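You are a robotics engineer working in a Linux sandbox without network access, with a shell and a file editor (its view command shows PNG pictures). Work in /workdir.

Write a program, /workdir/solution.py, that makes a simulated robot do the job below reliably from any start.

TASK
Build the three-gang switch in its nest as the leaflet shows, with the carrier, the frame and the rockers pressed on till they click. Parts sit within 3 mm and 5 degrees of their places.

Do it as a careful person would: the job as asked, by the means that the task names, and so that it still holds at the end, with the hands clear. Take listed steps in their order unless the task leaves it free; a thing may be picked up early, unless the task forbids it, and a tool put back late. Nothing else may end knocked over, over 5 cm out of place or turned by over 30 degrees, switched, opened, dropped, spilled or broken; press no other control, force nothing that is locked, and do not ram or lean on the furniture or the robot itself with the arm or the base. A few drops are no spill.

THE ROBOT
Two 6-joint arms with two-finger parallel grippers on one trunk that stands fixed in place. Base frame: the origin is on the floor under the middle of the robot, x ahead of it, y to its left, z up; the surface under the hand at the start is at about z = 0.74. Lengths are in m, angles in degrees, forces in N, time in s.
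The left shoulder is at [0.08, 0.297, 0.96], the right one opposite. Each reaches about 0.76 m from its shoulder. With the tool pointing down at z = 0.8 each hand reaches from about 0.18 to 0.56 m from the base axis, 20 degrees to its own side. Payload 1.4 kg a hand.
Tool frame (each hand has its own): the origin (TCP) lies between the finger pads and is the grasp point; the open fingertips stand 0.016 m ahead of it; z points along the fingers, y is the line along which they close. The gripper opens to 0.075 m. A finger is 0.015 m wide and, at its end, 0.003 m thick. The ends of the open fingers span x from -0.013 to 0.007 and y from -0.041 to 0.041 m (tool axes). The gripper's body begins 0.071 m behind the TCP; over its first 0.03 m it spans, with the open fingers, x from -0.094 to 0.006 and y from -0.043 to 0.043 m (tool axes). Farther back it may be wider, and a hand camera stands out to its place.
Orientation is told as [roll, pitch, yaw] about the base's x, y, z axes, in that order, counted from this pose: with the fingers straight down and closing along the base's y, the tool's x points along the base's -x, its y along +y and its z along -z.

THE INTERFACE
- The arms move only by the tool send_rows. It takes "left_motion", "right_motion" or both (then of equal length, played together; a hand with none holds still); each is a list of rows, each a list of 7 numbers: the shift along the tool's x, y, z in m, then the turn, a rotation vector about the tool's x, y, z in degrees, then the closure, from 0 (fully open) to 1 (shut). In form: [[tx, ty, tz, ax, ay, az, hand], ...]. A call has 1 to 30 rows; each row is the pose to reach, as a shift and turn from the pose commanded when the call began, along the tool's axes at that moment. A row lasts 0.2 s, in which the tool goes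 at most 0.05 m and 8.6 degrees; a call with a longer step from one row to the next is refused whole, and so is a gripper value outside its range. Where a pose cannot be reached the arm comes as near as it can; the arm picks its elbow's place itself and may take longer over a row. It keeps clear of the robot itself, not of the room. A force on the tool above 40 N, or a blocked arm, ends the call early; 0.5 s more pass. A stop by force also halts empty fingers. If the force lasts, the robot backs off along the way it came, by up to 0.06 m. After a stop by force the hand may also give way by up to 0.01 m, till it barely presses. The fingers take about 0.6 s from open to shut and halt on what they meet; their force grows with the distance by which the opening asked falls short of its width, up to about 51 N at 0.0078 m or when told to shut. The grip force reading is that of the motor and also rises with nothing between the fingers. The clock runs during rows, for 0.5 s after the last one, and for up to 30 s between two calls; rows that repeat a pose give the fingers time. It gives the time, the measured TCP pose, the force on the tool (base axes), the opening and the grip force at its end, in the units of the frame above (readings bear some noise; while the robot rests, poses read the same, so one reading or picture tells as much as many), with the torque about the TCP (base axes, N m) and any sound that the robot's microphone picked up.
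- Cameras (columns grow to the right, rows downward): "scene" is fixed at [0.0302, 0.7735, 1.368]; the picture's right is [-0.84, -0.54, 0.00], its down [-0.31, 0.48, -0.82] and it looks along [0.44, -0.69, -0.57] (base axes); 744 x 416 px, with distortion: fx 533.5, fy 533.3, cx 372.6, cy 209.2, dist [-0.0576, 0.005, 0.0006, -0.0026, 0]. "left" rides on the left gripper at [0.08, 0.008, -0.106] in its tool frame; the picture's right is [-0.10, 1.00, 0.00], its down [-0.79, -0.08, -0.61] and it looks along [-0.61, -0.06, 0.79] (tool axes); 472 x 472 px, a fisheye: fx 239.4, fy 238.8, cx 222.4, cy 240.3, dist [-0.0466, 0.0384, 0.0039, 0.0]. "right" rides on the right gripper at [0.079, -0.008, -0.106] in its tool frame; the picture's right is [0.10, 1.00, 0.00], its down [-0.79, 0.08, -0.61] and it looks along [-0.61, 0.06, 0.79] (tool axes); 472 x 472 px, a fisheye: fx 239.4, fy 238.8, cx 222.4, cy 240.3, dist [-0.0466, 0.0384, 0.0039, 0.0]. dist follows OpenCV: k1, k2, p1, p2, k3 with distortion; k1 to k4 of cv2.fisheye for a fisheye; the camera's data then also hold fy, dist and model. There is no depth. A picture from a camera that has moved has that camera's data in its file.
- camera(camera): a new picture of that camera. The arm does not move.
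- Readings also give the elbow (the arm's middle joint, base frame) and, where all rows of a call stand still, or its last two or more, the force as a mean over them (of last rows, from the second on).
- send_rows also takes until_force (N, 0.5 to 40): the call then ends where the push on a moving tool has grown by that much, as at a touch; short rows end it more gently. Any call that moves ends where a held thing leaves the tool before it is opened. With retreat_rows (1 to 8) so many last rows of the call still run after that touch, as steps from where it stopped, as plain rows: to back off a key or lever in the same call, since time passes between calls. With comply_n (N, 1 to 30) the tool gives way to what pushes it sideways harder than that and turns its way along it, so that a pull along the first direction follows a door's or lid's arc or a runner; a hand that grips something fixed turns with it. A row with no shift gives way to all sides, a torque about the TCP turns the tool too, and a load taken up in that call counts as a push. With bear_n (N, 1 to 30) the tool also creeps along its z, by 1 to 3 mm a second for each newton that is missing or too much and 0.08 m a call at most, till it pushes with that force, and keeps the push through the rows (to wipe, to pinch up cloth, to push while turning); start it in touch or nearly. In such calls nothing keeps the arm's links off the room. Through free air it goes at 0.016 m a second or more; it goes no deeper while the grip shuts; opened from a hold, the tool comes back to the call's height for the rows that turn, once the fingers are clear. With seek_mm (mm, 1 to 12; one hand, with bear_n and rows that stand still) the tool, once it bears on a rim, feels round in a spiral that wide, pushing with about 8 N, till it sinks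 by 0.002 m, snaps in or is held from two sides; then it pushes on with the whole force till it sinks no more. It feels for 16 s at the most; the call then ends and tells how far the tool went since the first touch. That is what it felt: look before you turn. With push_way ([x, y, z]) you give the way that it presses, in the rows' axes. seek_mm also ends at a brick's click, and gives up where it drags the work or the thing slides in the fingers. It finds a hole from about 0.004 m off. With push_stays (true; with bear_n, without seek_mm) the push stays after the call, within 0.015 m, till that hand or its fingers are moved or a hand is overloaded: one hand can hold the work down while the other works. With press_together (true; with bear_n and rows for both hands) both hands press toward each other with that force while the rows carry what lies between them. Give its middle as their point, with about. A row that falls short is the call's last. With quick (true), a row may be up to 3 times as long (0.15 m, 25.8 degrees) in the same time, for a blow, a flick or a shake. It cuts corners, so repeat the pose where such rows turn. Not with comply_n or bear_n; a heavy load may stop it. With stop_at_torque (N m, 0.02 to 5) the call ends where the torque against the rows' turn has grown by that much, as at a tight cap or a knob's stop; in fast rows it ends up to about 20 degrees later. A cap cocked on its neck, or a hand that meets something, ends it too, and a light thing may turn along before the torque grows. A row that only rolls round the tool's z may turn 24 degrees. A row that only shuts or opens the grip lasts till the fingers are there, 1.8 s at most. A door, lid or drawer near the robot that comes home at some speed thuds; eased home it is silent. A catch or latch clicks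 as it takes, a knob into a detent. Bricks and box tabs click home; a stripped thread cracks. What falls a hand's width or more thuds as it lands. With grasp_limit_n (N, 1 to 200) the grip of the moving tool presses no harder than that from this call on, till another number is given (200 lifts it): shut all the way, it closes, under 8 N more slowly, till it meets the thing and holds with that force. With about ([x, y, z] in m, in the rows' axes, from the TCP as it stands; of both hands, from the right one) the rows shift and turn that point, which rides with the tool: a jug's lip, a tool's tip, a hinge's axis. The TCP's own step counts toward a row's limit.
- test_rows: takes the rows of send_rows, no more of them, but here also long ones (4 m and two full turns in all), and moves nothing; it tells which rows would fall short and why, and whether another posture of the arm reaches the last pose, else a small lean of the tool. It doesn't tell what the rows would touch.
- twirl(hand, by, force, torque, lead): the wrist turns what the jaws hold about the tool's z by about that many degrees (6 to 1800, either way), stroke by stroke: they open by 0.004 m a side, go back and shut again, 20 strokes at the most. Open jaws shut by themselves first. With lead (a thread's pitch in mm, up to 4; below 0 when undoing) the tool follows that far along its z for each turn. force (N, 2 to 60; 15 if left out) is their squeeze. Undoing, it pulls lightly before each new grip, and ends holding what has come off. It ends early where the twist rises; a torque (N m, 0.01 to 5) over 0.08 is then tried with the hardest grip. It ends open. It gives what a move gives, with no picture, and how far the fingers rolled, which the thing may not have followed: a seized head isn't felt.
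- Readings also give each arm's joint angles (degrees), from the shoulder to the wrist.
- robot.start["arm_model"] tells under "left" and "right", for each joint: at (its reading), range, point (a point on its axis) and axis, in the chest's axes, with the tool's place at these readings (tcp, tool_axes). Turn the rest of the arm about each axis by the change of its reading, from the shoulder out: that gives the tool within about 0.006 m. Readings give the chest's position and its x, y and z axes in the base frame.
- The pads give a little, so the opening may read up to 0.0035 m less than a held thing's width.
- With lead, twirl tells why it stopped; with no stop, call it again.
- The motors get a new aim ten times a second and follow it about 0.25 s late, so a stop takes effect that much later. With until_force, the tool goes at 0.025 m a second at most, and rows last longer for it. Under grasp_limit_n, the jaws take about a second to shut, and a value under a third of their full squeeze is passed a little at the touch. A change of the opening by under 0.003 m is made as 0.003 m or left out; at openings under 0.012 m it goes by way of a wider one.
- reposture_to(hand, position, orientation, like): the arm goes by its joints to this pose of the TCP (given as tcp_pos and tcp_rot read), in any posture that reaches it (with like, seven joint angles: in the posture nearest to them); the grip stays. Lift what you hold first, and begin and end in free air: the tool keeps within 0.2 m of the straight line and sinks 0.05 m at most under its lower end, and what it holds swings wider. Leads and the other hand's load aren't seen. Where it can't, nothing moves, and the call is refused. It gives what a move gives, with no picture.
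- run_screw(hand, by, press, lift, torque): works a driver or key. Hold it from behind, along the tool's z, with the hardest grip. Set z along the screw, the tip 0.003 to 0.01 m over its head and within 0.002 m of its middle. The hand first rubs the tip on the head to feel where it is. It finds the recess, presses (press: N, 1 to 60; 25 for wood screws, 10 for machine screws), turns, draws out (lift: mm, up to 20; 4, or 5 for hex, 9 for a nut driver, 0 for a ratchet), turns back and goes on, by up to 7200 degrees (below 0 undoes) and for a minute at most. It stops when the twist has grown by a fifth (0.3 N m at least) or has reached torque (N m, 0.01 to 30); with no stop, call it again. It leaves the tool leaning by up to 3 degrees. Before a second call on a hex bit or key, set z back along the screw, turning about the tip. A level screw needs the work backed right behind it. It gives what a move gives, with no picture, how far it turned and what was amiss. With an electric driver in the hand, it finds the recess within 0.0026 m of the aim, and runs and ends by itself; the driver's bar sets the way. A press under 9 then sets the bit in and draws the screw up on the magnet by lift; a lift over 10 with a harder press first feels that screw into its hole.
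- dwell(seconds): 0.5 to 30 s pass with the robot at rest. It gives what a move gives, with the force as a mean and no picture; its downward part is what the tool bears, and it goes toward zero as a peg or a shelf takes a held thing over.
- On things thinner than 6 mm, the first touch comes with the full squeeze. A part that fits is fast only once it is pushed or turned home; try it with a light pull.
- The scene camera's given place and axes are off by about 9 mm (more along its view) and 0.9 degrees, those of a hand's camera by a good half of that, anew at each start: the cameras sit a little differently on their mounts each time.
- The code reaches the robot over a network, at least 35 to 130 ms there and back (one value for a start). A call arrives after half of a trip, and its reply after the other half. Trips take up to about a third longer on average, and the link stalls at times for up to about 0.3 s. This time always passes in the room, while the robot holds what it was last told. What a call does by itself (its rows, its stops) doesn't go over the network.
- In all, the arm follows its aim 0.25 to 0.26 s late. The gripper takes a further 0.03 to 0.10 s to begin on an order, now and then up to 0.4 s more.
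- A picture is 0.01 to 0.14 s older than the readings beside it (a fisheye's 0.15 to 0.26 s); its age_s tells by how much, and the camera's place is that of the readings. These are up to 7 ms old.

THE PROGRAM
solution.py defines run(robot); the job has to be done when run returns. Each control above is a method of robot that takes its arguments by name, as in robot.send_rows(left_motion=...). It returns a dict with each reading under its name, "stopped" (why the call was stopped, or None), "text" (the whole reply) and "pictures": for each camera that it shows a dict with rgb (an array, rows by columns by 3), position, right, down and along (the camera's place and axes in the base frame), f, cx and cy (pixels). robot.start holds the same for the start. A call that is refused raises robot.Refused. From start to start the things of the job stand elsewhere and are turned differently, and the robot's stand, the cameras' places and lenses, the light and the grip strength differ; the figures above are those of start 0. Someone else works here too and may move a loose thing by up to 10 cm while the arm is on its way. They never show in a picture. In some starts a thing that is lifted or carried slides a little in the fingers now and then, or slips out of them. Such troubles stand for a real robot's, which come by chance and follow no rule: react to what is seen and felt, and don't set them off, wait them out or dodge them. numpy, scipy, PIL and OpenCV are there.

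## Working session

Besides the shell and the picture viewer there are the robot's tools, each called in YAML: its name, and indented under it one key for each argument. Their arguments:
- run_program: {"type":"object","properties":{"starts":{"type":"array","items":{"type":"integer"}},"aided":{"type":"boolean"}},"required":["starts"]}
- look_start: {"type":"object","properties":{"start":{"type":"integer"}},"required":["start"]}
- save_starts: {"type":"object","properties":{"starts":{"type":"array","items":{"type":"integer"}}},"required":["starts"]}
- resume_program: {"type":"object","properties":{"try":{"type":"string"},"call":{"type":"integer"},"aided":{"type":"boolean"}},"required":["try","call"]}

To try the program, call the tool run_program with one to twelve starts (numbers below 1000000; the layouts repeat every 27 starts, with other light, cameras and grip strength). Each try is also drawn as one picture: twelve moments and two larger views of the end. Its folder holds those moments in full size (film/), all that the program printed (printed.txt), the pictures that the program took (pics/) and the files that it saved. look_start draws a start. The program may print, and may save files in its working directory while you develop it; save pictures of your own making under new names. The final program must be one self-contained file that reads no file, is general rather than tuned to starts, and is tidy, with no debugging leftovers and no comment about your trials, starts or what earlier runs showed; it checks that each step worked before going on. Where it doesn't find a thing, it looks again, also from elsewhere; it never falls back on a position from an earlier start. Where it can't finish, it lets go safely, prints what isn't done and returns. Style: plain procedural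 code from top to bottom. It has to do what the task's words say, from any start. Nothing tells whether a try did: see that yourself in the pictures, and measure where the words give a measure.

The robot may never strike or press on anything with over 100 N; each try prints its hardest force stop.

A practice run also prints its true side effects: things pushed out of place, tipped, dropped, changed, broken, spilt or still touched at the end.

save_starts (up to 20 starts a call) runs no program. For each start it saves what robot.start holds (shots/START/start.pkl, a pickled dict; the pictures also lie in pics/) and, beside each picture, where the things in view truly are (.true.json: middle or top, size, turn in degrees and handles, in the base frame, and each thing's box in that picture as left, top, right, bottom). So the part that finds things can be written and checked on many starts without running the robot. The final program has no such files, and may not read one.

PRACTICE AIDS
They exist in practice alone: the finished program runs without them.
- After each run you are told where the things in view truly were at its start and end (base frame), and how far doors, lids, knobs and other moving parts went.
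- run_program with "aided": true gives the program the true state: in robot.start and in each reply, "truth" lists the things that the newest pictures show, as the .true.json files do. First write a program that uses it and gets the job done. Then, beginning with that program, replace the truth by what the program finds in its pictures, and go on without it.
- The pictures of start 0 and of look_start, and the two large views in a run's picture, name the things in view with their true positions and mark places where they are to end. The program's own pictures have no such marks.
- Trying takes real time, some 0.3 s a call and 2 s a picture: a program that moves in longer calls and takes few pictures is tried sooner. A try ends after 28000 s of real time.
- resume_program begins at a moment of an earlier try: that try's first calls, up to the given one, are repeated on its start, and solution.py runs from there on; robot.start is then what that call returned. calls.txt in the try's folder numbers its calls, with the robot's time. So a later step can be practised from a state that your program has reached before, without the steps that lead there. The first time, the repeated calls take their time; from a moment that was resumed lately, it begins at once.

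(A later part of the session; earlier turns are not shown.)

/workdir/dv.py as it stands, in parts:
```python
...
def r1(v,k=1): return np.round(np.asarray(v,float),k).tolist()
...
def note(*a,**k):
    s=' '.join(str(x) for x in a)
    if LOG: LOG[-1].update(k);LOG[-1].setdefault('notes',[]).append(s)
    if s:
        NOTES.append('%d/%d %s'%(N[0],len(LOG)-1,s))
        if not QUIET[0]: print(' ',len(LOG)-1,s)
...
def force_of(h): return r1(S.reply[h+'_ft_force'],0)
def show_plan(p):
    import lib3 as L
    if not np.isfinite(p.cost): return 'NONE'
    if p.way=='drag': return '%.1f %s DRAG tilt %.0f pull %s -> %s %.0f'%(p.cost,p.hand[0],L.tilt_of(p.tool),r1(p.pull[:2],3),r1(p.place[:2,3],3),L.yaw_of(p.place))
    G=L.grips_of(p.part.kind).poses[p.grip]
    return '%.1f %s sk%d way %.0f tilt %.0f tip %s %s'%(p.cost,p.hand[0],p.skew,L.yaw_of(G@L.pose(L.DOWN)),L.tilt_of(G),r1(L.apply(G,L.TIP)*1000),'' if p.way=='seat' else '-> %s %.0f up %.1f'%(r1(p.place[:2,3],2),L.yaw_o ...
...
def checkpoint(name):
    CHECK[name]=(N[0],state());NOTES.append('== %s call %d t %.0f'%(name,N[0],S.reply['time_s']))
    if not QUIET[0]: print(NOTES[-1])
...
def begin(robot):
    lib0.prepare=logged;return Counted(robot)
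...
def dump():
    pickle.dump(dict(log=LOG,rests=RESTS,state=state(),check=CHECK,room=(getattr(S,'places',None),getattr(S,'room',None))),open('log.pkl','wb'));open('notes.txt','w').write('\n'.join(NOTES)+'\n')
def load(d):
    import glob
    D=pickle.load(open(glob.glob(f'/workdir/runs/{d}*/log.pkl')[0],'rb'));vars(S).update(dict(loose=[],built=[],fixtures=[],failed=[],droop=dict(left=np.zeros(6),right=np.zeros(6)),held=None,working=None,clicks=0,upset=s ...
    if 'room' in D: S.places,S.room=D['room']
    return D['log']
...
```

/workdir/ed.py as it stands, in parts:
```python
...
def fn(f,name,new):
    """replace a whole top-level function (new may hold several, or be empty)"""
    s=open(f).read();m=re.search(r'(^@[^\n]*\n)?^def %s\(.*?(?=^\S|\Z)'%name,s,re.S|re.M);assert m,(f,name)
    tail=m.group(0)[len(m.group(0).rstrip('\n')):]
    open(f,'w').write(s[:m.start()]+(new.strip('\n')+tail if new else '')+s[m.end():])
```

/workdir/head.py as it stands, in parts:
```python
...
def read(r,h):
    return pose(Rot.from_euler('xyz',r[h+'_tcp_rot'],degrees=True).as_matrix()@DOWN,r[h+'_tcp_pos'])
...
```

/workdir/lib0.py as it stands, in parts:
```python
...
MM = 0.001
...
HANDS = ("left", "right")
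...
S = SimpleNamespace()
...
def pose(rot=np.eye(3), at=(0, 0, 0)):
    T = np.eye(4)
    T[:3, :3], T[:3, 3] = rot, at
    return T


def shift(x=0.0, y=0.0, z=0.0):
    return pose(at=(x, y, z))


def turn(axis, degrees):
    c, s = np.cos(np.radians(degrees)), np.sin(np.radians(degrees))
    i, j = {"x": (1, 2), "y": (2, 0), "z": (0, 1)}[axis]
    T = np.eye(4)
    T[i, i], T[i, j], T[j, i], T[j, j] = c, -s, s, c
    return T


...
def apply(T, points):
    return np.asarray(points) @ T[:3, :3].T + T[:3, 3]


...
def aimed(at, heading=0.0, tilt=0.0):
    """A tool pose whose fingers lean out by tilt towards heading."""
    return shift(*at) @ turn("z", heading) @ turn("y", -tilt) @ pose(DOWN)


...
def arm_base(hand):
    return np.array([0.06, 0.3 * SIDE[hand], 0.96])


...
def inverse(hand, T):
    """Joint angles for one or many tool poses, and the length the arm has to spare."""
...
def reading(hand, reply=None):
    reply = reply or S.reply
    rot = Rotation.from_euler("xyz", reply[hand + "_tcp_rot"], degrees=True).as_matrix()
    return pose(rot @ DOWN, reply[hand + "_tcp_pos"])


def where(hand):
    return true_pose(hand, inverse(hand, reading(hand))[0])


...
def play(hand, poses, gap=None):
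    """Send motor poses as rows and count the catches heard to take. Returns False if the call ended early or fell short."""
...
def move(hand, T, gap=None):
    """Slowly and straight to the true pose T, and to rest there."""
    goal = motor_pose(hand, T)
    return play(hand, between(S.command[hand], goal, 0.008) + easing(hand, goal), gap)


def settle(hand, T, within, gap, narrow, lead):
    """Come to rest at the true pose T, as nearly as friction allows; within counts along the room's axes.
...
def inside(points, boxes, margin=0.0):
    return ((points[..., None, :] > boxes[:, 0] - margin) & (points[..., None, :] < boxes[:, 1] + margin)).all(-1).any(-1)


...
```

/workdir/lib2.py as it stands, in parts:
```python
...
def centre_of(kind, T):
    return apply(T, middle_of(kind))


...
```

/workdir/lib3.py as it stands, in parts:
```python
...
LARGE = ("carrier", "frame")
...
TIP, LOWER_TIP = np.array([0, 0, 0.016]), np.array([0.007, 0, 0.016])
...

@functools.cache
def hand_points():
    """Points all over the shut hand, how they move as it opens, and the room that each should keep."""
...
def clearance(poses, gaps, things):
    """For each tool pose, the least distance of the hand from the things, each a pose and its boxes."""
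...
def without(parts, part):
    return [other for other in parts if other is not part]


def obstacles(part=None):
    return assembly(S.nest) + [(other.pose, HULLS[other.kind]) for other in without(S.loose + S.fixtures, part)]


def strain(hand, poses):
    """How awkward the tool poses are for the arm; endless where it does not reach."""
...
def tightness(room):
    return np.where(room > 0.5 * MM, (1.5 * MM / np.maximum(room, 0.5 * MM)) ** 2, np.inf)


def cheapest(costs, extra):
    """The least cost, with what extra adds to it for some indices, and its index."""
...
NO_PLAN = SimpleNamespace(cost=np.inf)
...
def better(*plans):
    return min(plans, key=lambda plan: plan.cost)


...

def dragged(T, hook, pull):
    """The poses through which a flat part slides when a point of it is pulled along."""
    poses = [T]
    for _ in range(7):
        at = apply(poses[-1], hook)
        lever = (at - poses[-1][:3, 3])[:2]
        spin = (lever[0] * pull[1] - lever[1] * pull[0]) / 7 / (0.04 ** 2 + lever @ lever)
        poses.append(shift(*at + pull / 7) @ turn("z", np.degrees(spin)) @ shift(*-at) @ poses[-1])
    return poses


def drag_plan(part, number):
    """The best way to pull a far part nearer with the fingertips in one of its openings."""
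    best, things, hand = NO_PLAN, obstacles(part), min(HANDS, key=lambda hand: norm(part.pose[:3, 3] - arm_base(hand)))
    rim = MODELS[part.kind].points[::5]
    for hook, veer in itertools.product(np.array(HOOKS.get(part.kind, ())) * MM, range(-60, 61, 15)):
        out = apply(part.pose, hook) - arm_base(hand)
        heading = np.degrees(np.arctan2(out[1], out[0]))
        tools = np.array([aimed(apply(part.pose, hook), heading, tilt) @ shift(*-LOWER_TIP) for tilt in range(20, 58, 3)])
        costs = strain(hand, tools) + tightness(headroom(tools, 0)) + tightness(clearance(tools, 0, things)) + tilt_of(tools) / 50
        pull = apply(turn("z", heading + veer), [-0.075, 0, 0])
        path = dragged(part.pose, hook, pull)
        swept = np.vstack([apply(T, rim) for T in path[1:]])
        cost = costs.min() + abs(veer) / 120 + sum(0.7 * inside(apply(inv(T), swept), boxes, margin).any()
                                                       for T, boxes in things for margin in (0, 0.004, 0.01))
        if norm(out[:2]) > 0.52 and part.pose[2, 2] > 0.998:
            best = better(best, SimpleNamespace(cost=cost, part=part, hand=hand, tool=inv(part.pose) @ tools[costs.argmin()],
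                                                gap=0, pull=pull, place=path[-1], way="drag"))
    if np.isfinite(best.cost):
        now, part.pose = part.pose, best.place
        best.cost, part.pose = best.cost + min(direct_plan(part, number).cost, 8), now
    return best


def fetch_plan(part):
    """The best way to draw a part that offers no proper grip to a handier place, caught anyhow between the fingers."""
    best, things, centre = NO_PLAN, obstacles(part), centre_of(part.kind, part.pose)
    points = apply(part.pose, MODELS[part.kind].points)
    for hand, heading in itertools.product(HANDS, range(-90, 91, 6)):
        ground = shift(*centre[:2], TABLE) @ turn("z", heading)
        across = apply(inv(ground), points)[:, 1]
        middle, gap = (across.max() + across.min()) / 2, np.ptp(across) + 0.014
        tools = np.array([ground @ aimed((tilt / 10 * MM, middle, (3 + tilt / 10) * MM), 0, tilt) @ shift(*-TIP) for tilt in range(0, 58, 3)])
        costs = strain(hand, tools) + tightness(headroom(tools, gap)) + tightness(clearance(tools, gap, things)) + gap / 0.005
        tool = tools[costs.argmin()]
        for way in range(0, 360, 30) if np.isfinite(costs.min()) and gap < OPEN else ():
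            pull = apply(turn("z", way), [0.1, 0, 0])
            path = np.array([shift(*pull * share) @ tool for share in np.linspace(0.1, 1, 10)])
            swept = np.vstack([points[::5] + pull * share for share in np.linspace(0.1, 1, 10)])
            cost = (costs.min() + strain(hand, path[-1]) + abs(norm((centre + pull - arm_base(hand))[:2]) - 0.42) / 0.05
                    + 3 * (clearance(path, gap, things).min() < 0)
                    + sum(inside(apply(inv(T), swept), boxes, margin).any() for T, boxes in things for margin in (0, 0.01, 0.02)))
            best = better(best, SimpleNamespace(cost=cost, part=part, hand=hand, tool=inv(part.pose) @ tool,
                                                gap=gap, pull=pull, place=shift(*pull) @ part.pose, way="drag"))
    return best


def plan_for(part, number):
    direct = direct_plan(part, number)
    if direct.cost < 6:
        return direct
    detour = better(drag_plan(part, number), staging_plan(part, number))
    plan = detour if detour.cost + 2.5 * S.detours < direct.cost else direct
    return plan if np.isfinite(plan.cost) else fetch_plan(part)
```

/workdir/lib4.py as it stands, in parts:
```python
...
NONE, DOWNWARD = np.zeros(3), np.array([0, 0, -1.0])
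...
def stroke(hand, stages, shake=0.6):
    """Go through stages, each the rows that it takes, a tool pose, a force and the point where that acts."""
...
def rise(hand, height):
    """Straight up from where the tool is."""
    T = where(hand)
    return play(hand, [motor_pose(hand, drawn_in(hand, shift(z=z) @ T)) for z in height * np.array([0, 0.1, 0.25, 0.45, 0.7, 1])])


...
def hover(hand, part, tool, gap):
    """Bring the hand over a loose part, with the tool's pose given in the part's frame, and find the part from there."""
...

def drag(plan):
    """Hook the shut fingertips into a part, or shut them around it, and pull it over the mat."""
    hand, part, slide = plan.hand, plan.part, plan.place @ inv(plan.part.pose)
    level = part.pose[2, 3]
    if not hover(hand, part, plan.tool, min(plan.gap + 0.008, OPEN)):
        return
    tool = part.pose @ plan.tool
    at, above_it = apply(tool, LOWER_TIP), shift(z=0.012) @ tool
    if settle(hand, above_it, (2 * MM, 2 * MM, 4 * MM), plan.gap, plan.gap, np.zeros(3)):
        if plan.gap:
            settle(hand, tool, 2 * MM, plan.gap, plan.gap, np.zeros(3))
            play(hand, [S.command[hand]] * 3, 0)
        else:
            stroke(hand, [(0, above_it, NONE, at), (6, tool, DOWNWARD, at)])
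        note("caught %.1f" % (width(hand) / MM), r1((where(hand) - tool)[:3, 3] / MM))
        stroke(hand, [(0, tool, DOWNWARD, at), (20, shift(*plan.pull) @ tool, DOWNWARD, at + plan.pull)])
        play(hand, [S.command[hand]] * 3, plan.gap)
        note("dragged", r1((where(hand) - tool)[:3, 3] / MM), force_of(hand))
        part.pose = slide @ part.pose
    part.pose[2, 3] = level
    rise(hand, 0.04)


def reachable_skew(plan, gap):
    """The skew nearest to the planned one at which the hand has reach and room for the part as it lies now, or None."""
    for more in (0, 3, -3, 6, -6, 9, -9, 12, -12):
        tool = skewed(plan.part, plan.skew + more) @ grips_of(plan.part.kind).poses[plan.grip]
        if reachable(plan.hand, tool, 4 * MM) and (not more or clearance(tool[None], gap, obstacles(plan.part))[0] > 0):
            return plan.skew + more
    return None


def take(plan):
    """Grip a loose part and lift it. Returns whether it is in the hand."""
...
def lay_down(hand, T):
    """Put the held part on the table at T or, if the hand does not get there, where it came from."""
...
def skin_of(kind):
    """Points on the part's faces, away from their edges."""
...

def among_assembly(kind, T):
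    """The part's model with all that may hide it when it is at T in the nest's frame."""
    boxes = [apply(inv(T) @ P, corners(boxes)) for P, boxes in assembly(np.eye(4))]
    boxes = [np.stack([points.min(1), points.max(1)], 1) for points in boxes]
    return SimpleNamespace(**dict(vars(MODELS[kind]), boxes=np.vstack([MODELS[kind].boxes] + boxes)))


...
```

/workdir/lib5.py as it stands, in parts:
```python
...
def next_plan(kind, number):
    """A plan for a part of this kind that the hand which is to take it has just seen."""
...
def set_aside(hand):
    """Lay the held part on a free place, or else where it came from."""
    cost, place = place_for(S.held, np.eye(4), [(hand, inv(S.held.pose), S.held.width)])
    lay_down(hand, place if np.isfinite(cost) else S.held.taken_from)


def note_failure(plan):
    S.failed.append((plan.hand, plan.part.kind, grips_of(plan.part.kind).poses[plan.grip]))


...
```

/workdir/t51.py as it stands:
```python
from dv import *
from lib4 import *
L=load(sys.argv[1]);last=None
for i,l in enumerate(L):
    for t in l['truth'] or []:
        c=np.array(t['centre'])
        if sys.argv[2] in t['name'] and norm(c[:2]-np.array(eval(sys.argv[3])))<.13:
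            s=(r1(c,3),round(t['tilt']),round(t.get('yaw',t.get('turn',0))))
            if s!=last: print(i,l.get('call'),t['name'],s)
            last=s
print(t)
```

```bash
cd /workdir; cat ed.py; python - <<'E'
import re
s=open('lib3.py').read()
a=s.index('def fetch_plan(part):');b=s.index('def plan_for(')
new='''def fetch_plan(part):
    """The best way to draw a part to a handier place with the shut fingers bearing on its top.

    The hand lies on its side for this, as it then reaches farthest. A tall part falls over on the way.
    """
    best, things, centre = NO_PLAN, obstacles(part), centre_of(part.kind, part.pose)
    points = apply(part.pose, skin_of(part.kind))
    top = points[points[:, 2] > points[:, 2].max() - 1.5 * MM]
    top = top[::1 + len(top) // 60]
    for hand, side in itertools.product(HANDS, (-1, 1)):
        out = centre - arm_base(hand)
        ground = turn("z", np.degrees(np.arctan2(out[1], out[0])))
        tools = np.array([shift(*spot) @ ground @ aimed((0, 0, 0), 0, tilt) @ turn("z", 90 * side) @ shift(0, 3 * MM * side, -TIP[2])
                          for spot in top for tilt in range(35, 61, 5)])
        aside = np.repeat(norm((top - centre) @ ground[:3, :2] * [1, 2], axis=1), 6)
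        costs = strain(hand, tools) + 0.03 / np.maximum(inverse(hand, tools)[1], MM) + (aside - aside.min()) / 0.008
        cost, index = cheapest(costs, lambda some: tightness(clearance(tools[some], 0, things)))
        for way, length in itertools.product(range(0, 360, 20), (0.07, 0.11)) if np.isfinite(cost) else ():
            pull = apply(turn("z", way), [length, 0, 0])
            path = np.array([shift(*pull * share) @ tools[index] for share in np.linspace(0.1, 1, 10)])
            swept = np.vstack([points[::1 + len(points) // 150] + pull * share for share in np.linspace(0.1, 1.15, 10)])
            far = min(norm((centre + pull - arm_base(other))[:2]) for other in HANDS)
            total = (cost + strain(hand, path).max() + abs(far - 0.5) / 0.04 + 3 * (clearance(path, 0, things).min() < 0)
                     + sum(inside(apply(inv(T), swept), boxes, margin).any() for T, boxes in things for margin in (0, 0.01, 0.02)))
            best = better(best, SimpleNamespace(cost=total, part=part, hand=hand, tool=inv(part.pose) @ tools[index],
                                                push=3.5, pull=pull, place=shift(*pull) @ part.pose, way="drag"))
    return best


'''
s=s[:a]+new+s[b:]
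s=s.replace("gap=0, pull=pull, place=path[-1]","push=1, pull=pull, place=path[-1]")
t=open('lib4.py').read()
a=t.index('@functools.cache\ndef skin_of');b=t.index('def among_assembly')
skin=t[a:b];t=t[:a]+t[b:]
s=s.replace('def dragged(T, hook, pull):',skin+'def dragged(T, hook, pull):')
a=t.index('def drag(plan):');b=t.index('def reachable_skew')
t=t[:a]+'''def drag(plan):
    """Set the shut fingertips into a part or on it, and pull it over the mat."""
    hand, part, slide = plan.hand, plan.part, plan.place @ inv(plan.part.pose)
    level = part.pose[2, 3]
    if not hover(hand, part, plan.tool, 0):
        return
    tool = part.pose @ plan.tool
    at, above_it, push = apply(tool, TIP), shift(z=0.012) @ tool, plan.push * DOWNWARD
    if settle(hand, above_it, (3 * MM, 2 * MM, 7 * MM), 0, 0, np.zeros(3)):
        stroke(hand, [(0, above_it, NONE, at), (5, tool, NONE, at), (4, tool, push, at)])
        note("caught", r1((where(hand) - tool)[:3, 3] / MM), force_of(hand))
        pulled, there = shift(*plan.pull) @ tool, at + plan.pull
        stroke(hand, [(0, tool, push, at), (24, pulled, push, there), (4, pulled, NONE, there)])
        note("dragged", r1((where(hand) - tool)[:3, 3] / MM), force_of(hand))
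        part.pose = slide @ part.pose
    part.pose[2, 3] = level
    rise(hand, 0.04)


'''+t[b:]
open('lib3.py','w').write(s);open('lib4.py','w').write(t)
E
python - <<'E'
import sys;sys.path.insert(0,'/workdir')
import os;os.chdir('/workdir')
from dv import *
import dv,lib5,time
from lib5 import *
print((aimed((0,0,0),0,60)@turn('z',90))[:3,:3].round(2))
for run in ('050_start212','050_start223','050_start209'):
    load(run);vars(S).update(load.D['check']['ready'][1])
    part=[p for p in S.loose if p.kind not in LARGE][0]
    for more in (0,.015,.03):
        P=SimpleNamespace(**vars(part));P.pose=shift(more)@part.pose;old=S.loose;S.loose=without(old,part)+[P]
        t=time.time();p=fetch_plan(P);S.loose=old
        if np.isfinite(p.cost):
            T=P.pose@p.tool;print(run,part.kind,more,'%.1f'%p.cost,p.hand,r1(p.pull,3),'tip',r1((apply(T,TIP)-centre_of(P.kind,P.pose))/MM),'tilt %.0f'%np.degrees(np.arccos(-T[2,2])),'spare %.1f'%(inverse(p.hand,T)[1]/MM),r1(np.degrees(inverse(p.hand,T)[0])),'%.1fs'%(time.time()-t))
        else: print(run,more,'none')
E
```

```text
import re
def sub(f,a,b):
    s=open(f).read();assert s.count(a)==1,(f,s.count(a),a);open(f,'w').write(s.replace(a,b))
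def fn(f,name,new):
    """replace a whole top-level function (new may hold several, or be empty)"""
    s=open(f).read();m=re.search(r'(^@[^\n]*\n)?^def %s\(.*?(?=^\S|\Z)'%name,s,re.S|re.M);assert m,(f,name)
    tail=m.group(0)[len(m.group(0).rstrip('\n')):]
    open(f,'w').write(s[:m.start()]+(new.strip('\n')+tail if new else '')+s[m.end():])
[[-0.    0.5   0.87]
 [ 1.    0.    0.  ]
 [-0.    0.87 -0.5 ]]
050_start212 rocker 0 4.6 right [-0.103, -0.038, 0.0] tip [-4.5, 0.1, 8.7] tilt 60 spare 32.7 [0.3, 79.1, 54.8, -13.8, 86.2, 87.8] 1.1s
050_start212 rocker 0.015 5.9 right [-0.103, -0.038, 0.0] tip [-4.5, 0.1, 8.7] tilt 60 spare 18.0 [0.3, 84.1, 44.1, -8.1, 86.3, 87.8] 1.1s
050_start212 rocker 0.03 8.4 right [-0.103, -0.038, 0.0] tip [-13.7, 0.8, 8.7] tilt 60 spare 12.3 [0.4, 86.5, 38.9, -5.3, 86.4, 87.9] 1.1s
050_start223 toggle 0 5.0 right [-0.066, -0.024, 0.0] tip [0.6, 1.8, 15.7] tilt 60 spare 34.9 [16.3, 76.8, 56.2, -12.9, 86.3, 87.8] 1.8s
050_start223 toggle 0.015 5.1 right [-0.084, -0.071, 0.0] tip [-1.7, 0.4, 15.7] tilt 60 spare 23.7 [15.9, 80.3, 48.6, -8.9, 86.3, 87.9] 0.9s
050_start223 toggle 0.03 7.0 right [-0.084, -0.071, 0.0] tip [-6.5, -2.5, 15.7] tilt 60 spare 15.1 [24.1, 83.6, 41.6, -5.1, 93.7, -87.8] 0.9s
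050_start209 toggle 0 3.9 right [-0.084, 0.071, 0.0] tip [2.7, 0.1, 15.7] tilt 60 spare 40.3 [19.8, 75.4, 59.4, -14.6, 86.0, 87.7] 1.8s
050_start209 toggle 0.015 4.6 right [-0.084, 0.071, 0.0] tip [-0.0, 1.1, 15.7] tilt 60 spare 29.0 [19.6, 78.6, 52.4, -10.9, 86.3, 87.8] 1.8s
050_start209 toggle 0.03 5.9 right [-0.103, 0.038, 0.0] tip [-1.0, -1.5, 15.7] tilt 60 spare 17.4 [27.7, 82.7, 43.6, -6.2, 93.7, -87.9] 1.8s
```

```bash
cd /workdir; cat > far_dev.py <<'E'
import sys;sys.path.insert(0,'/workdir')
import dv,lib5
from lib5 import *
def run(robot):
  try:
    dv.QUIET[0]=True
    ALL=[(k,n) for k in FITS for n in (0,2,1)[:COUNTS[k]]]
    def build():
        for part in [p for p in S.loose if p.kind not in LARGE][:1]:
            kind=part.kind;S.built=ALL[:ALL.index((kind,0))];S.failed,S.detours=[],0
            others=[p for p in S.loose if p.kind==kind and p is not part]
            for p in others: S.loose=without(S.loose,p);S.fixtures.append(p)
            for k in range(7):
                plan=next_plan(kind,0)
                if k==0 and part in S.loose: plan=fetch_plan(part)
                note("PLAN",kind,0,show_plan(plan))
                if np.isinf(plan.cost): break
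                S.detours+=plan.way!='seat'
                if plan.way=='drag': drag(plan)
                elif not take(plan): note_failure(plan)
                elif plan.way=='mat': lay_down(plan.hand,plan.place)
                else: set_aside(plan.hand);break
            checkpoint('done '+kind)
    lib5.build=build
    lib5.run(dv.begin(robot))
  finally: dv.dump()
E
sed -i 's/if k==0 and part in S.loose/if k==0 and any(p is part for p in S.loose)/' far_dev.py; cp far_dev.py solution.py
```

```text
(no output)
```

run_program:
  starts: [212,223,209,200]
  aided: true

```text
start 212: the program ran to its end; ended at 216 s after 102 calls; force stops 0; side effects: none; picture: runs/054_start212/film.png
truly, at the start (base frame, m): common bar middle [0.436, 0.296, 0.749], turned 30.0 degrees; neon lamp block middle [0.537, 0.203, 0.749], turned 29.0 degrees; screw terminal middle [0.627, 0.057, 0.749], turned 27.0 degrees; seesaw contact middle [0.69, 0.075, 0.749], turned -121.0 degrees; plunger toggle middle [0.394, -0.3, 0.753], turned -31.0 degrees; screw terminal middle [0.593, 0.193, 0.749], turned 95.0 degrees; seesaw contact middle [0.496, 0.174, 0.749], turned 37.0 degrees; plunger toggle middle [0.689, -0.142, 0.753], turned -107.0 degrees; screw terminal middle [0.363, 0.325, 0.749], turned 27.0 degrees; seesaw contact middle [0.288, 0.103, 0.749], turned -137.0 degrees; plunger toggle middle [0.6, 0.149, 0.753], turned -49.0 degrees; toggle carrier middle [0.616, 0.369, 0.749], turned -164.0 degrees; gold frame middle [0.476, -0.439, 0.744], turned 147.0 degrees; white rocker middle [0.784, -0.242, 0.746], turned -75.0 degrees; white rocker middle [0.417, 0.069, 0.746], turned 72.0 degrees; white rocker middle [0.402, -0.068, 0.746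], turned 94.0 degrees
truly, at the end (base frame, m): common bar middle [0.436, 0.296, 0.749], turned 30.0 degrees; neon lamp block middle [0.537, 0.203, 0.749], turned 29.0 degrees; screw terminal middle [0.627, 0.057, 0.749], turned 27.0 degrees; seesaw contact middle [0.69, 0.075, 0.749], turned -121.0 degrees; plunger toggle middle [0.394, -0.3, 0.753], turned -31.0 degrees; screw terminal middle [0.593, 0.193, 0.749], turned 95.0 degrees; seesaw contact middle [0.496, 0.174, 0.749], turned 37.0 degrees; plunger toggle middle [0.689, -0.142, 0.753], turned -107.0 degrees; screw terminal middle [0.363, 0.325, 0.749], turned 27.0 degrees; seesaw contact middle [0.288, 0.103, 0.749], turned -137.0 degrees; plunger toggle middle [0.6, 0.149, 0.753], turned -49.0 degrees; toggle carrier middle [0.616, 0.369, 0.749], turned -164.0 degrees; gold frame middle [0.476, -0.439, 0.744], turned 147.0 degrees; white rocker middle [0.782, -0.242, 0.746], turned -75.0 degrees; white rocker middle [0.417, 0.069, 0.746], turned 72.0 degrees; white rocker middle [0.402, -0.068, 0.746], turned 94.0 degrees
Not built in: rocker 1, rocker 2, rocker 3

start 223: the program ran to its end; ended at 351 s after 151 calls; force stops 1, the hardest at 40 N; side effects: none; picture: runs/054_start223/film.png
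truly, at the start (base frame, m): common bar middle [0.541, -0.176, 0.749], turned 13.0 degrees; neon lamp block middle [0.518, 0.325, 0.749], turned -22.0 degrees; screw terminal middle [0.568, 0.084, 0.749], turned 122.0 degrees; seesaw contact middle [0.487, 0.363, 0.749], turned 57.0 degrees; plunger toggle middle [0.348, -0.039, 0.753], turned 118.0 degrees; screw terminal middle [0.6, 0.28, 0.749], turned -100.0 degrees; seesaw contact middle [0.512, 0.208, 0.749], turned 93.0 degrees; plunger toggle middle [0.731, -0.028, 0.753], turned 124.0 degrees; screw terminal middle [0.669, 0.154, 0.749], turned -42.0 degrees; seesaw contact middle [0.602, 0.238, 0.749], turned -146.0 degrees; plunger toggle middle [0.395, -0.016, 0.753], turned 38.0 degrees; toggle carrier middle [0.521, 0.45, 0.749], turned -20.0 degrees; gold frame middle [0.56, -0.274, 0.744], turned -128.0 degrees; white rocker middle [0.475, -0.114, 0.746], turned 173.0 degrees; white rocker middle [0.434, 0.063, 0.746], turned -49.0 degrees; white rocker middle [0.494, 0.116, 0.746], turned 8.0 degrees
truly, at the end (base frame, m): common bar middle [0.541, -0.176, 0.749], turned 13.0 degrees; neon lamp block middle [0.518, 0.325, 0.749], turned -22.0 degrees; screw terminal middle [0.568, 0.084, 0.749], turned 122.0 degrees; seesaw contact middle [0.487, 0.363, 0.749], turned 57.0 degrees; plunger toggle middle [0.348, -0.039, 0.753], turned 118.0 degrees; screw terminal middle [0.6, 0.28, 0.749], turned -100.0 degrees; seesaw contact middle [0.512, 0.208, 0.749], turned 93.0 degrees; plunger toggle middle [0.397, 0.151, 0.753], turned -58.0 degrees; screw terminal middle [0.669, 0.154, 0.749], turned -42.0 degrees; seesaw contact middle [0.602, 0.238, 0.749], turned -146.0 degrees; plunger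 toggle middle [0.395, -0.016, 0.753], turned 38.0 degrees; toggle carrier middle [0.521, 0.45, 0.749], turned -20.0 degrees; gold frame middle [0.56, -0.274, 0.744], turned -128.0 degrees; white rocker middle [0.475, -0.114, 0.746], turned 173.0 degrees; white rocker middle [0.434, 0.063, 0.746], turned -49.0 degrees; white rocker middle [0.494, 0.116, 0.746], turned 8.0 degrees
Not built in: toggle 1, toggle 2, toggle 3, frame 1, rocker 1, rocker 2, rocker 3

start 209: the program ran to its end; ended at 241 s after 108 calls; force stops 0; side effects: none; picture: runs/054_start209/film.png
truly, at the start (base frame, m): common bar middle [0.506, 0.239, 0.749], turned -45.0 degrees; neon lamp block middle [0.37, 0.074, 0.749], turned -100.0 degrees; screw terminal middle [0.401, 0.039, 0.749], turned 113.0 degrees; seesaw contact middle [0.436, 0.034, 0.749], turned 11.0 degrees; plunger toggle middle [0.708, -0.011, 0.753], turned -33.0 degrees; screw terminal middle [0.581, 0.116, 0.749], turned -122.0 degrees; seesaw contact middle [0.647, 0.107, 0.749], turned 63.0 degrees; plunger toggle middle [0.618, -0.018, 0.753], turned -33.0 degrees; screw terminal middle [0.498, 0.331, 0.749], turned 115.0 degrees; seesaw contact middle [0.459, 0.128, 0.749], turned 101.0 degrees; plunger toggle middle [0.712, -0.327, 0.753], turned -8.0 degrees; toggle carrier middle [0.54, 0.447, 0.749], turned 165.0 degrees; gold frame middle [0.341, -0.294, 0.744], turned -164.0 degrees; white rocker middle [0.272, -0.09, 0.746], turned -179.0 degrees; white rocker middle [0.367, -0.03, 0.746], turned 165.0 degrees; white rocker middle [0.523, -0.139, 0.746], turned -177.0 degrees
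truly, at the end (base frame, m): common bar middle [0.506, 0.239, 0.749], turned -45.0 degrees; neon lamp block middle [0.37, 0.074, 0.749], turned -100.0 degrees; screw terminal middle [0.401, 0.039, 0.749], turned 113.0 degrees; seesaw contact middle [0.436, 0.034, 0.749], turned 11.0 degrees; plunger toggle middle [0.7, -0.005, 0.748], turned -33.0 degrees; screw terminal middle [0.581, 0.116, 0.749], turned -122.0 degrees; seesaw contact middle [0.616, 0.124, 0.749], turned 58.0 degrees; plunger toggle middle [0.618, -0.018, 0.753], turned -33.0 degrees; screw terminal middle [0.498, 0.331, 0.749], turned 115.0 degrees; seesaw contact middle [0.459, 0.128, 0.749], turned 101.0 degrees; plunger toggle middle [0.712, -0.327, 0.753], turned -8.0 degrees; toggle carrier middle [0.54, 0.447, 0.749], turned 165.0 degrees; gold frame middle [0.341, -0.294, 0.744], turned -164.0 degrees; white rocker middle [0.272, -0.09, 0.746], turned -179.0 degrees; white rocker middle [0.367, -0.03, 0.746], turned 165.0 degrees; white rocker middle [0.523, -0.139, 0.746], turned -177.0 degrees
Not built in: toggle 1, toggle 2, toggle 3, frame 1, rocker 1, rocker 2, rocker 3

start 200: the program ran to its end; ended at 214 s after 101 calls; force stops 0; side effects: none; picture: runs/054_start200/film.png
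truly, at the start (base frame, m): common bar middle [0.727, 0.365, 0.749], turned 128.0 degrees; neon lamp block middle [0.314, 0.462, 0.749], turned 52.0 degrees; screw terminal middle [0.406, 0.138, 0.749], turned 110.0 degrees; seesaw contact middle [0.469, 0.252, 0.749], turned 75.0 degrees; plunger toggle middle [0.546, -0.102, 0.753], turned 128.0 degrees; screw terminal middle [0.705, 0.04, 0.749], turned -143.0 degrees; seesaw contact middle [0.368, 0.323, 0.749], turned 53.0 degrees; plunger toggle middle [0.413, -0.095, 0.753], turned 130.0 degrees; screw terminal middle [0.327, 0.251, 0.749], turned -165.0 degrees; seesaw contact middle [0.386, 0.017, 0.749], turned -145.0 degrees; plunger toggle middle [0.601, 0.115, 0.753], turned 0.0 degrees; toggle carrier middle [0.616, 0.236, 0.749], turned 173.0 degrees; gold frame middle [0.54, -0.327, 0.754], turned -123.0 degrees; white rocker middle [0.621, 0.042, 0.746], turned -73.0 degrees; white rocker middle [0.664, 0.156, 0.746], turned 25.0 degrees; white rocker middle [0.473, -0.054, 0.746], turned 24.0 degrees
truly, at the end (base frame, m): common bar middle [0.727, 0.365, 0.749], turned 128.0 degrees; neon lamp block middle [0.314, 0.462, 0.749], turned 52.0 degrees; screw terminal middle [0.406, 0.138, 0.749], turned 110.0 degrees; seesaw contact middle [0.469, 0.252, 0.749], turned 75.0 degrees; plunger toggle middle [0.546, -0.102, 0.753], turned 128.0 degrees; screw terminal middle [0.694, 0.03, 0.747], turned -138.0 degrees; seesaw contact middle [0.368, 0.323, 0.749], turned 53.0 degrees; plunger toggle middle [0.413, -0.095, 0.753], turned 130.0 degrees; screw terminal middle [0.327, 0.251, 0.749], turned -165.0 degrees; seesaw contact middle [0.386, 0.017, 0.749], turned -145.0 degrees; plunger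 toggle middle [0.601, 0.115, 0.753], turned 0.0 degrees; toggle carrier middle [0.616, 0.236, 0.749], turned 173.0 degrees; gold frame middle [0.54, -0.327, 0.754], turned -123.0 degrees; white rocker middle [0.606, 0.037, 0.746], turned -72.0 degrees; white rocker middle [0.664, 0.156, 0.746], turned 25.0 degrees; white rocker middle [0.473, -0.054, 0.746], turned 24.0 degrees
Not built in: terminal 1, terminal 2, terminal 3, lamp 1, carrier 1, toggle 1, toggle 2, toggle 3, frame 1, rocker 1, rocker 2, rocker 3
```

```bash
cd /workdir; for s in 212 223 209 200; do echo == $s; awk '/== ready/{f=1} f' runs/054_start$s/notes.txt | grep -v "rests\|settle" | cut -c1-150; done; python t51.py 054_start223 toggle "(.7,-.05)" | cut -c1-100
```

```text
== 212
== ready call 86 t 159
89/38 close rocker 0.85 [0.78, -0.239] up 1.0 [0.002, 0.003, 0.0]
89/38 PLAN rocker 0 4.7 r DRAG tilt -0 pull [-0.103, -0.038] -> [0.679, -0.274] 105
92/39 pre 0.84 [-0.8 -2.7 0.5|0.1 0.1 -0.3]
94/39 caught [-1.9, 1.9, -4.1] [-10.0, -1.0, 7.0]
95/39 dragged [-104.1, -37.5, -2.9] [0.0, 1.0, -1.0]
100/41 close rocker 0.00 [0.682, -0.275] up 1.0 [0.0, 0.0, -0.0]
100/41 PLAN rocker 0 NONE
== done rocker call 100 t 209
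== 223
== ready call 86 t 156
90/39 close toggle 0.59 [0.73, -0.047] up 1.0 [0.005, -0.003, -0.0]
96/41 close toggle 0.68 [0.736, -0.05] up 1.0 [-0.006, -0.002, -0.0]
96/41 PLAN toggle 0 5.0 r DRAG tilt 0 pull [-0.054, -0.045] -> [0.676, -0.098] 120
99/42 pre 0.64 [-0.9 -1.2 -0.2|0.0 -0.1 -1.0]
101/42 caught [-3.4, -0.2, -5.3] [-3.0, -2.0, 5.0]
102/42 REPLY stopped in row 18 (right hand): the force on the tool passed its limit at 40 N (the readings are from after the stop); the commanded pose
102/42 AT [0.672, -0.057, 0.777] force [0.3, 0.9, -0.2] spare 80.5 rows 28 stroke
102/42 dragged [-44.8, -27.0, -18.0] [0.0, 1.0, -0.0]
111/44 close toggle 0.52 [0.678, -0.098] up -0.0 [0.033, 0.031, -0.003]
111/44 PLAN toggle 0 14.7 r sk0 way -90 tilt 144 tip [0.0, 0.0, 20.0] -> [0.35, 0.09] -30 up 0.0
113/45 pre 0.56 [-2.0 0.5 1.3|0.0 1.8 0.1]
120/45 off [0.1, 0.2, 1.6] jump [0.2, 0.1, 0.1] w -1.4
121/46 shut 0.63 [2.1 -0.2 -0.5|-0.0 -0.0 -0.0]
125/47 held 0.54 0.58 0.77 [-1.4 0.2 2.7|-0.0 -10.2 0.0] 
126/47 laid [1.4 -0.8 -1.0|-0.0 -0.2 0.1]
134/49 close toggle 0.76 [0.361, 0.098] up 0.4 [0.007, 0.011, -0.003]
134/49 PLAN toggle 0 5.3 l sk0 way 90 tilt 33 tip [0.0, 0.0, 23.0] 
136/50 pre 0.80 [-0.3 0.7 1.2|-0.1 1.6 -0.8]
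140/50 off [1.0, 0.1, -0.6] jump [0.0, 0.0, 0.0] w -1.0
141/51 shut 0.70 [-0.8 -0.2 -0.4|0.0 0.1 -0.0]
145/52 held 0.55 0.59 0.67 [-1.2 0.1 1.6|-0.0 2.1 -0.0] 
146/52 laid [2.7 1.9 -0.4|-0.4 -0.3 0.1]
== done toggle call 149 t 344
== 209
== ready call 86 t 159
88/38 close toggle 0.82 [0.705, -0.008] up 1.0 [0.007, 0.0, 0.0]
93/39 close toggle 0.72 [0.712, -0.008] up 1.0 [0.001, 0.005, 0.0]
93/39 PLAN toggle 0 4.2 l DRAG tilt 0 pull [-0.084, 0.071] -> [0.628, 0.068] 152
98/40 pre 0.70 [-1.1 4.2 -0.7|0.0 -0.0 -4.5]
100/40 caught [-3.2, -0.9, -0.8] [4.0, -0.0, 4.0]
101/40 dragged [-85.6, 71.8, -3.6] [-1.0, 1.0, -1.0]
106/42 close toggle 0.13 [0.627, 0.064] up 1.0 [0.033, -0.042, -0.0]
106/42 PLAN toggle 0 NONE
== done toggle call 106 t 232
== 200
== ready call 86 t 161
88/38 close terminal 0.83 [0.696, 0.037] up 1.0 [0.007, -0.0, 0.0]
88/38 PLAN terminal 0 4.9 l DRAG tilt 0 pull [-0.054, -0.045] -> [0.649, -0.008] 42
91/39 pre 0.85 [-2.0 -0.8 0.8|0.0 0.1 -7.5]
93/39 caught [-2.4, -0.7, -1.2] [3.0, -0.0, 5.0]
94/39 dragged [-53.5, -41.5, -6.9] [-2.0, 1.0, -1.0]
99/41 close terminal 0.23 [0.648, -0.01] up -1.0 [-0.024, 0.04, -0.0]
99/41 PLAN terminal 0 NONE
== done terminal call 99 t 205
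0 5 plunger toggle ([0.731, -0.028, 0.753], 0, 124)
43 109 plunger toggle ([0.723, -0.033, 0.747], 66, 118)
46 121 plunger toggle ([0.724, -0.029, 0.747], 66, 129)
{'name': 'switch housing', 'centre': [0.568, -0.02, 0.757], 'size': [0.104, 0.052, 0.014], 'yaw': -9
```

```bash
cd /workdir; cp bak/lib3_053.py lib3.py; cp bak/lib4_053.py lib4.py
python - <<'E'
from ed import *
fn('lib0.py','settle','''
def settle(hand, T, within, gap, narrow, lead):
    """Come to rest at the true pose T, as nearly as friction allows; within counts along the room's axes.

    Moving fingers may shake a joint loose, so the pose must also hold once they have gone from gap to narrow.
    lead is how far beyond T the hand is aimed; it is improved in place. A stretched arm rests at less certain heights.
    """
    stretched = inverse(hand, T)[1] < 0.013
    attempts, within, blocked = (14, within * np.array([1.4, 1, 1.8]), 0.02) if stretched else (6, within, 0.012)
    for attempt in range(attempts):
        for step in (lambda: move(hand, shift(*lead) @ T, gap), lambda: narrow == gap or play(hand, [S.command[hand]], narrow)):
            if not step():
                return False
            off = (where(hand) - T)[:3, 3]
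            note("settle", attempt, r1(off / MM), "spare %.1f" % (inverse(hand, reading(hand))[1] / MM), "t %.0f" % S.reply["time_s"]) if attempt else None
            if norm(off / within) > 1 + 1.2 * attempt / attempts:
                break
        else:
            return True
        if off[2] - lead[2] > blocked:
            return False
        lead -= off / (attempt + 2.5 + 2 * stretched)
    return norm(off / within) < 3 - stretched / 2
''')
E
sed -i '/if k==0 and any/d' far_dev.py; sed -i 's/for k in range(7):/for k in range(8):/' far_dev.py; grep -n "settle(" lib4.py; cp full_dev.py solution.py; cat full_dev.py
```

```text
149:    if settle(hand, above_it, (2 * MM, 2 * MM, 4 * MM), plan.gap, plan.gap, np.zeros(3)):
151:            settle(hand, tool, 2 * MM, plan.gap, plan.gap, np.zeros(3))
189:    if (settle(hand, shift(z=0.018) @ goal, (tight, tight, 4 * MM), gap, gap, lead)
190:            and settle(hand, goal, 1.4 * MM, gap, narrow, lead)):
import sys;sys.path.insert(0,'/workdir')
import dv,lib5
def run(robot):
  try:
    dv.QUIET[0]=True
    lib5.run(dv.begin(robot))
  finally: dv.dump()
```

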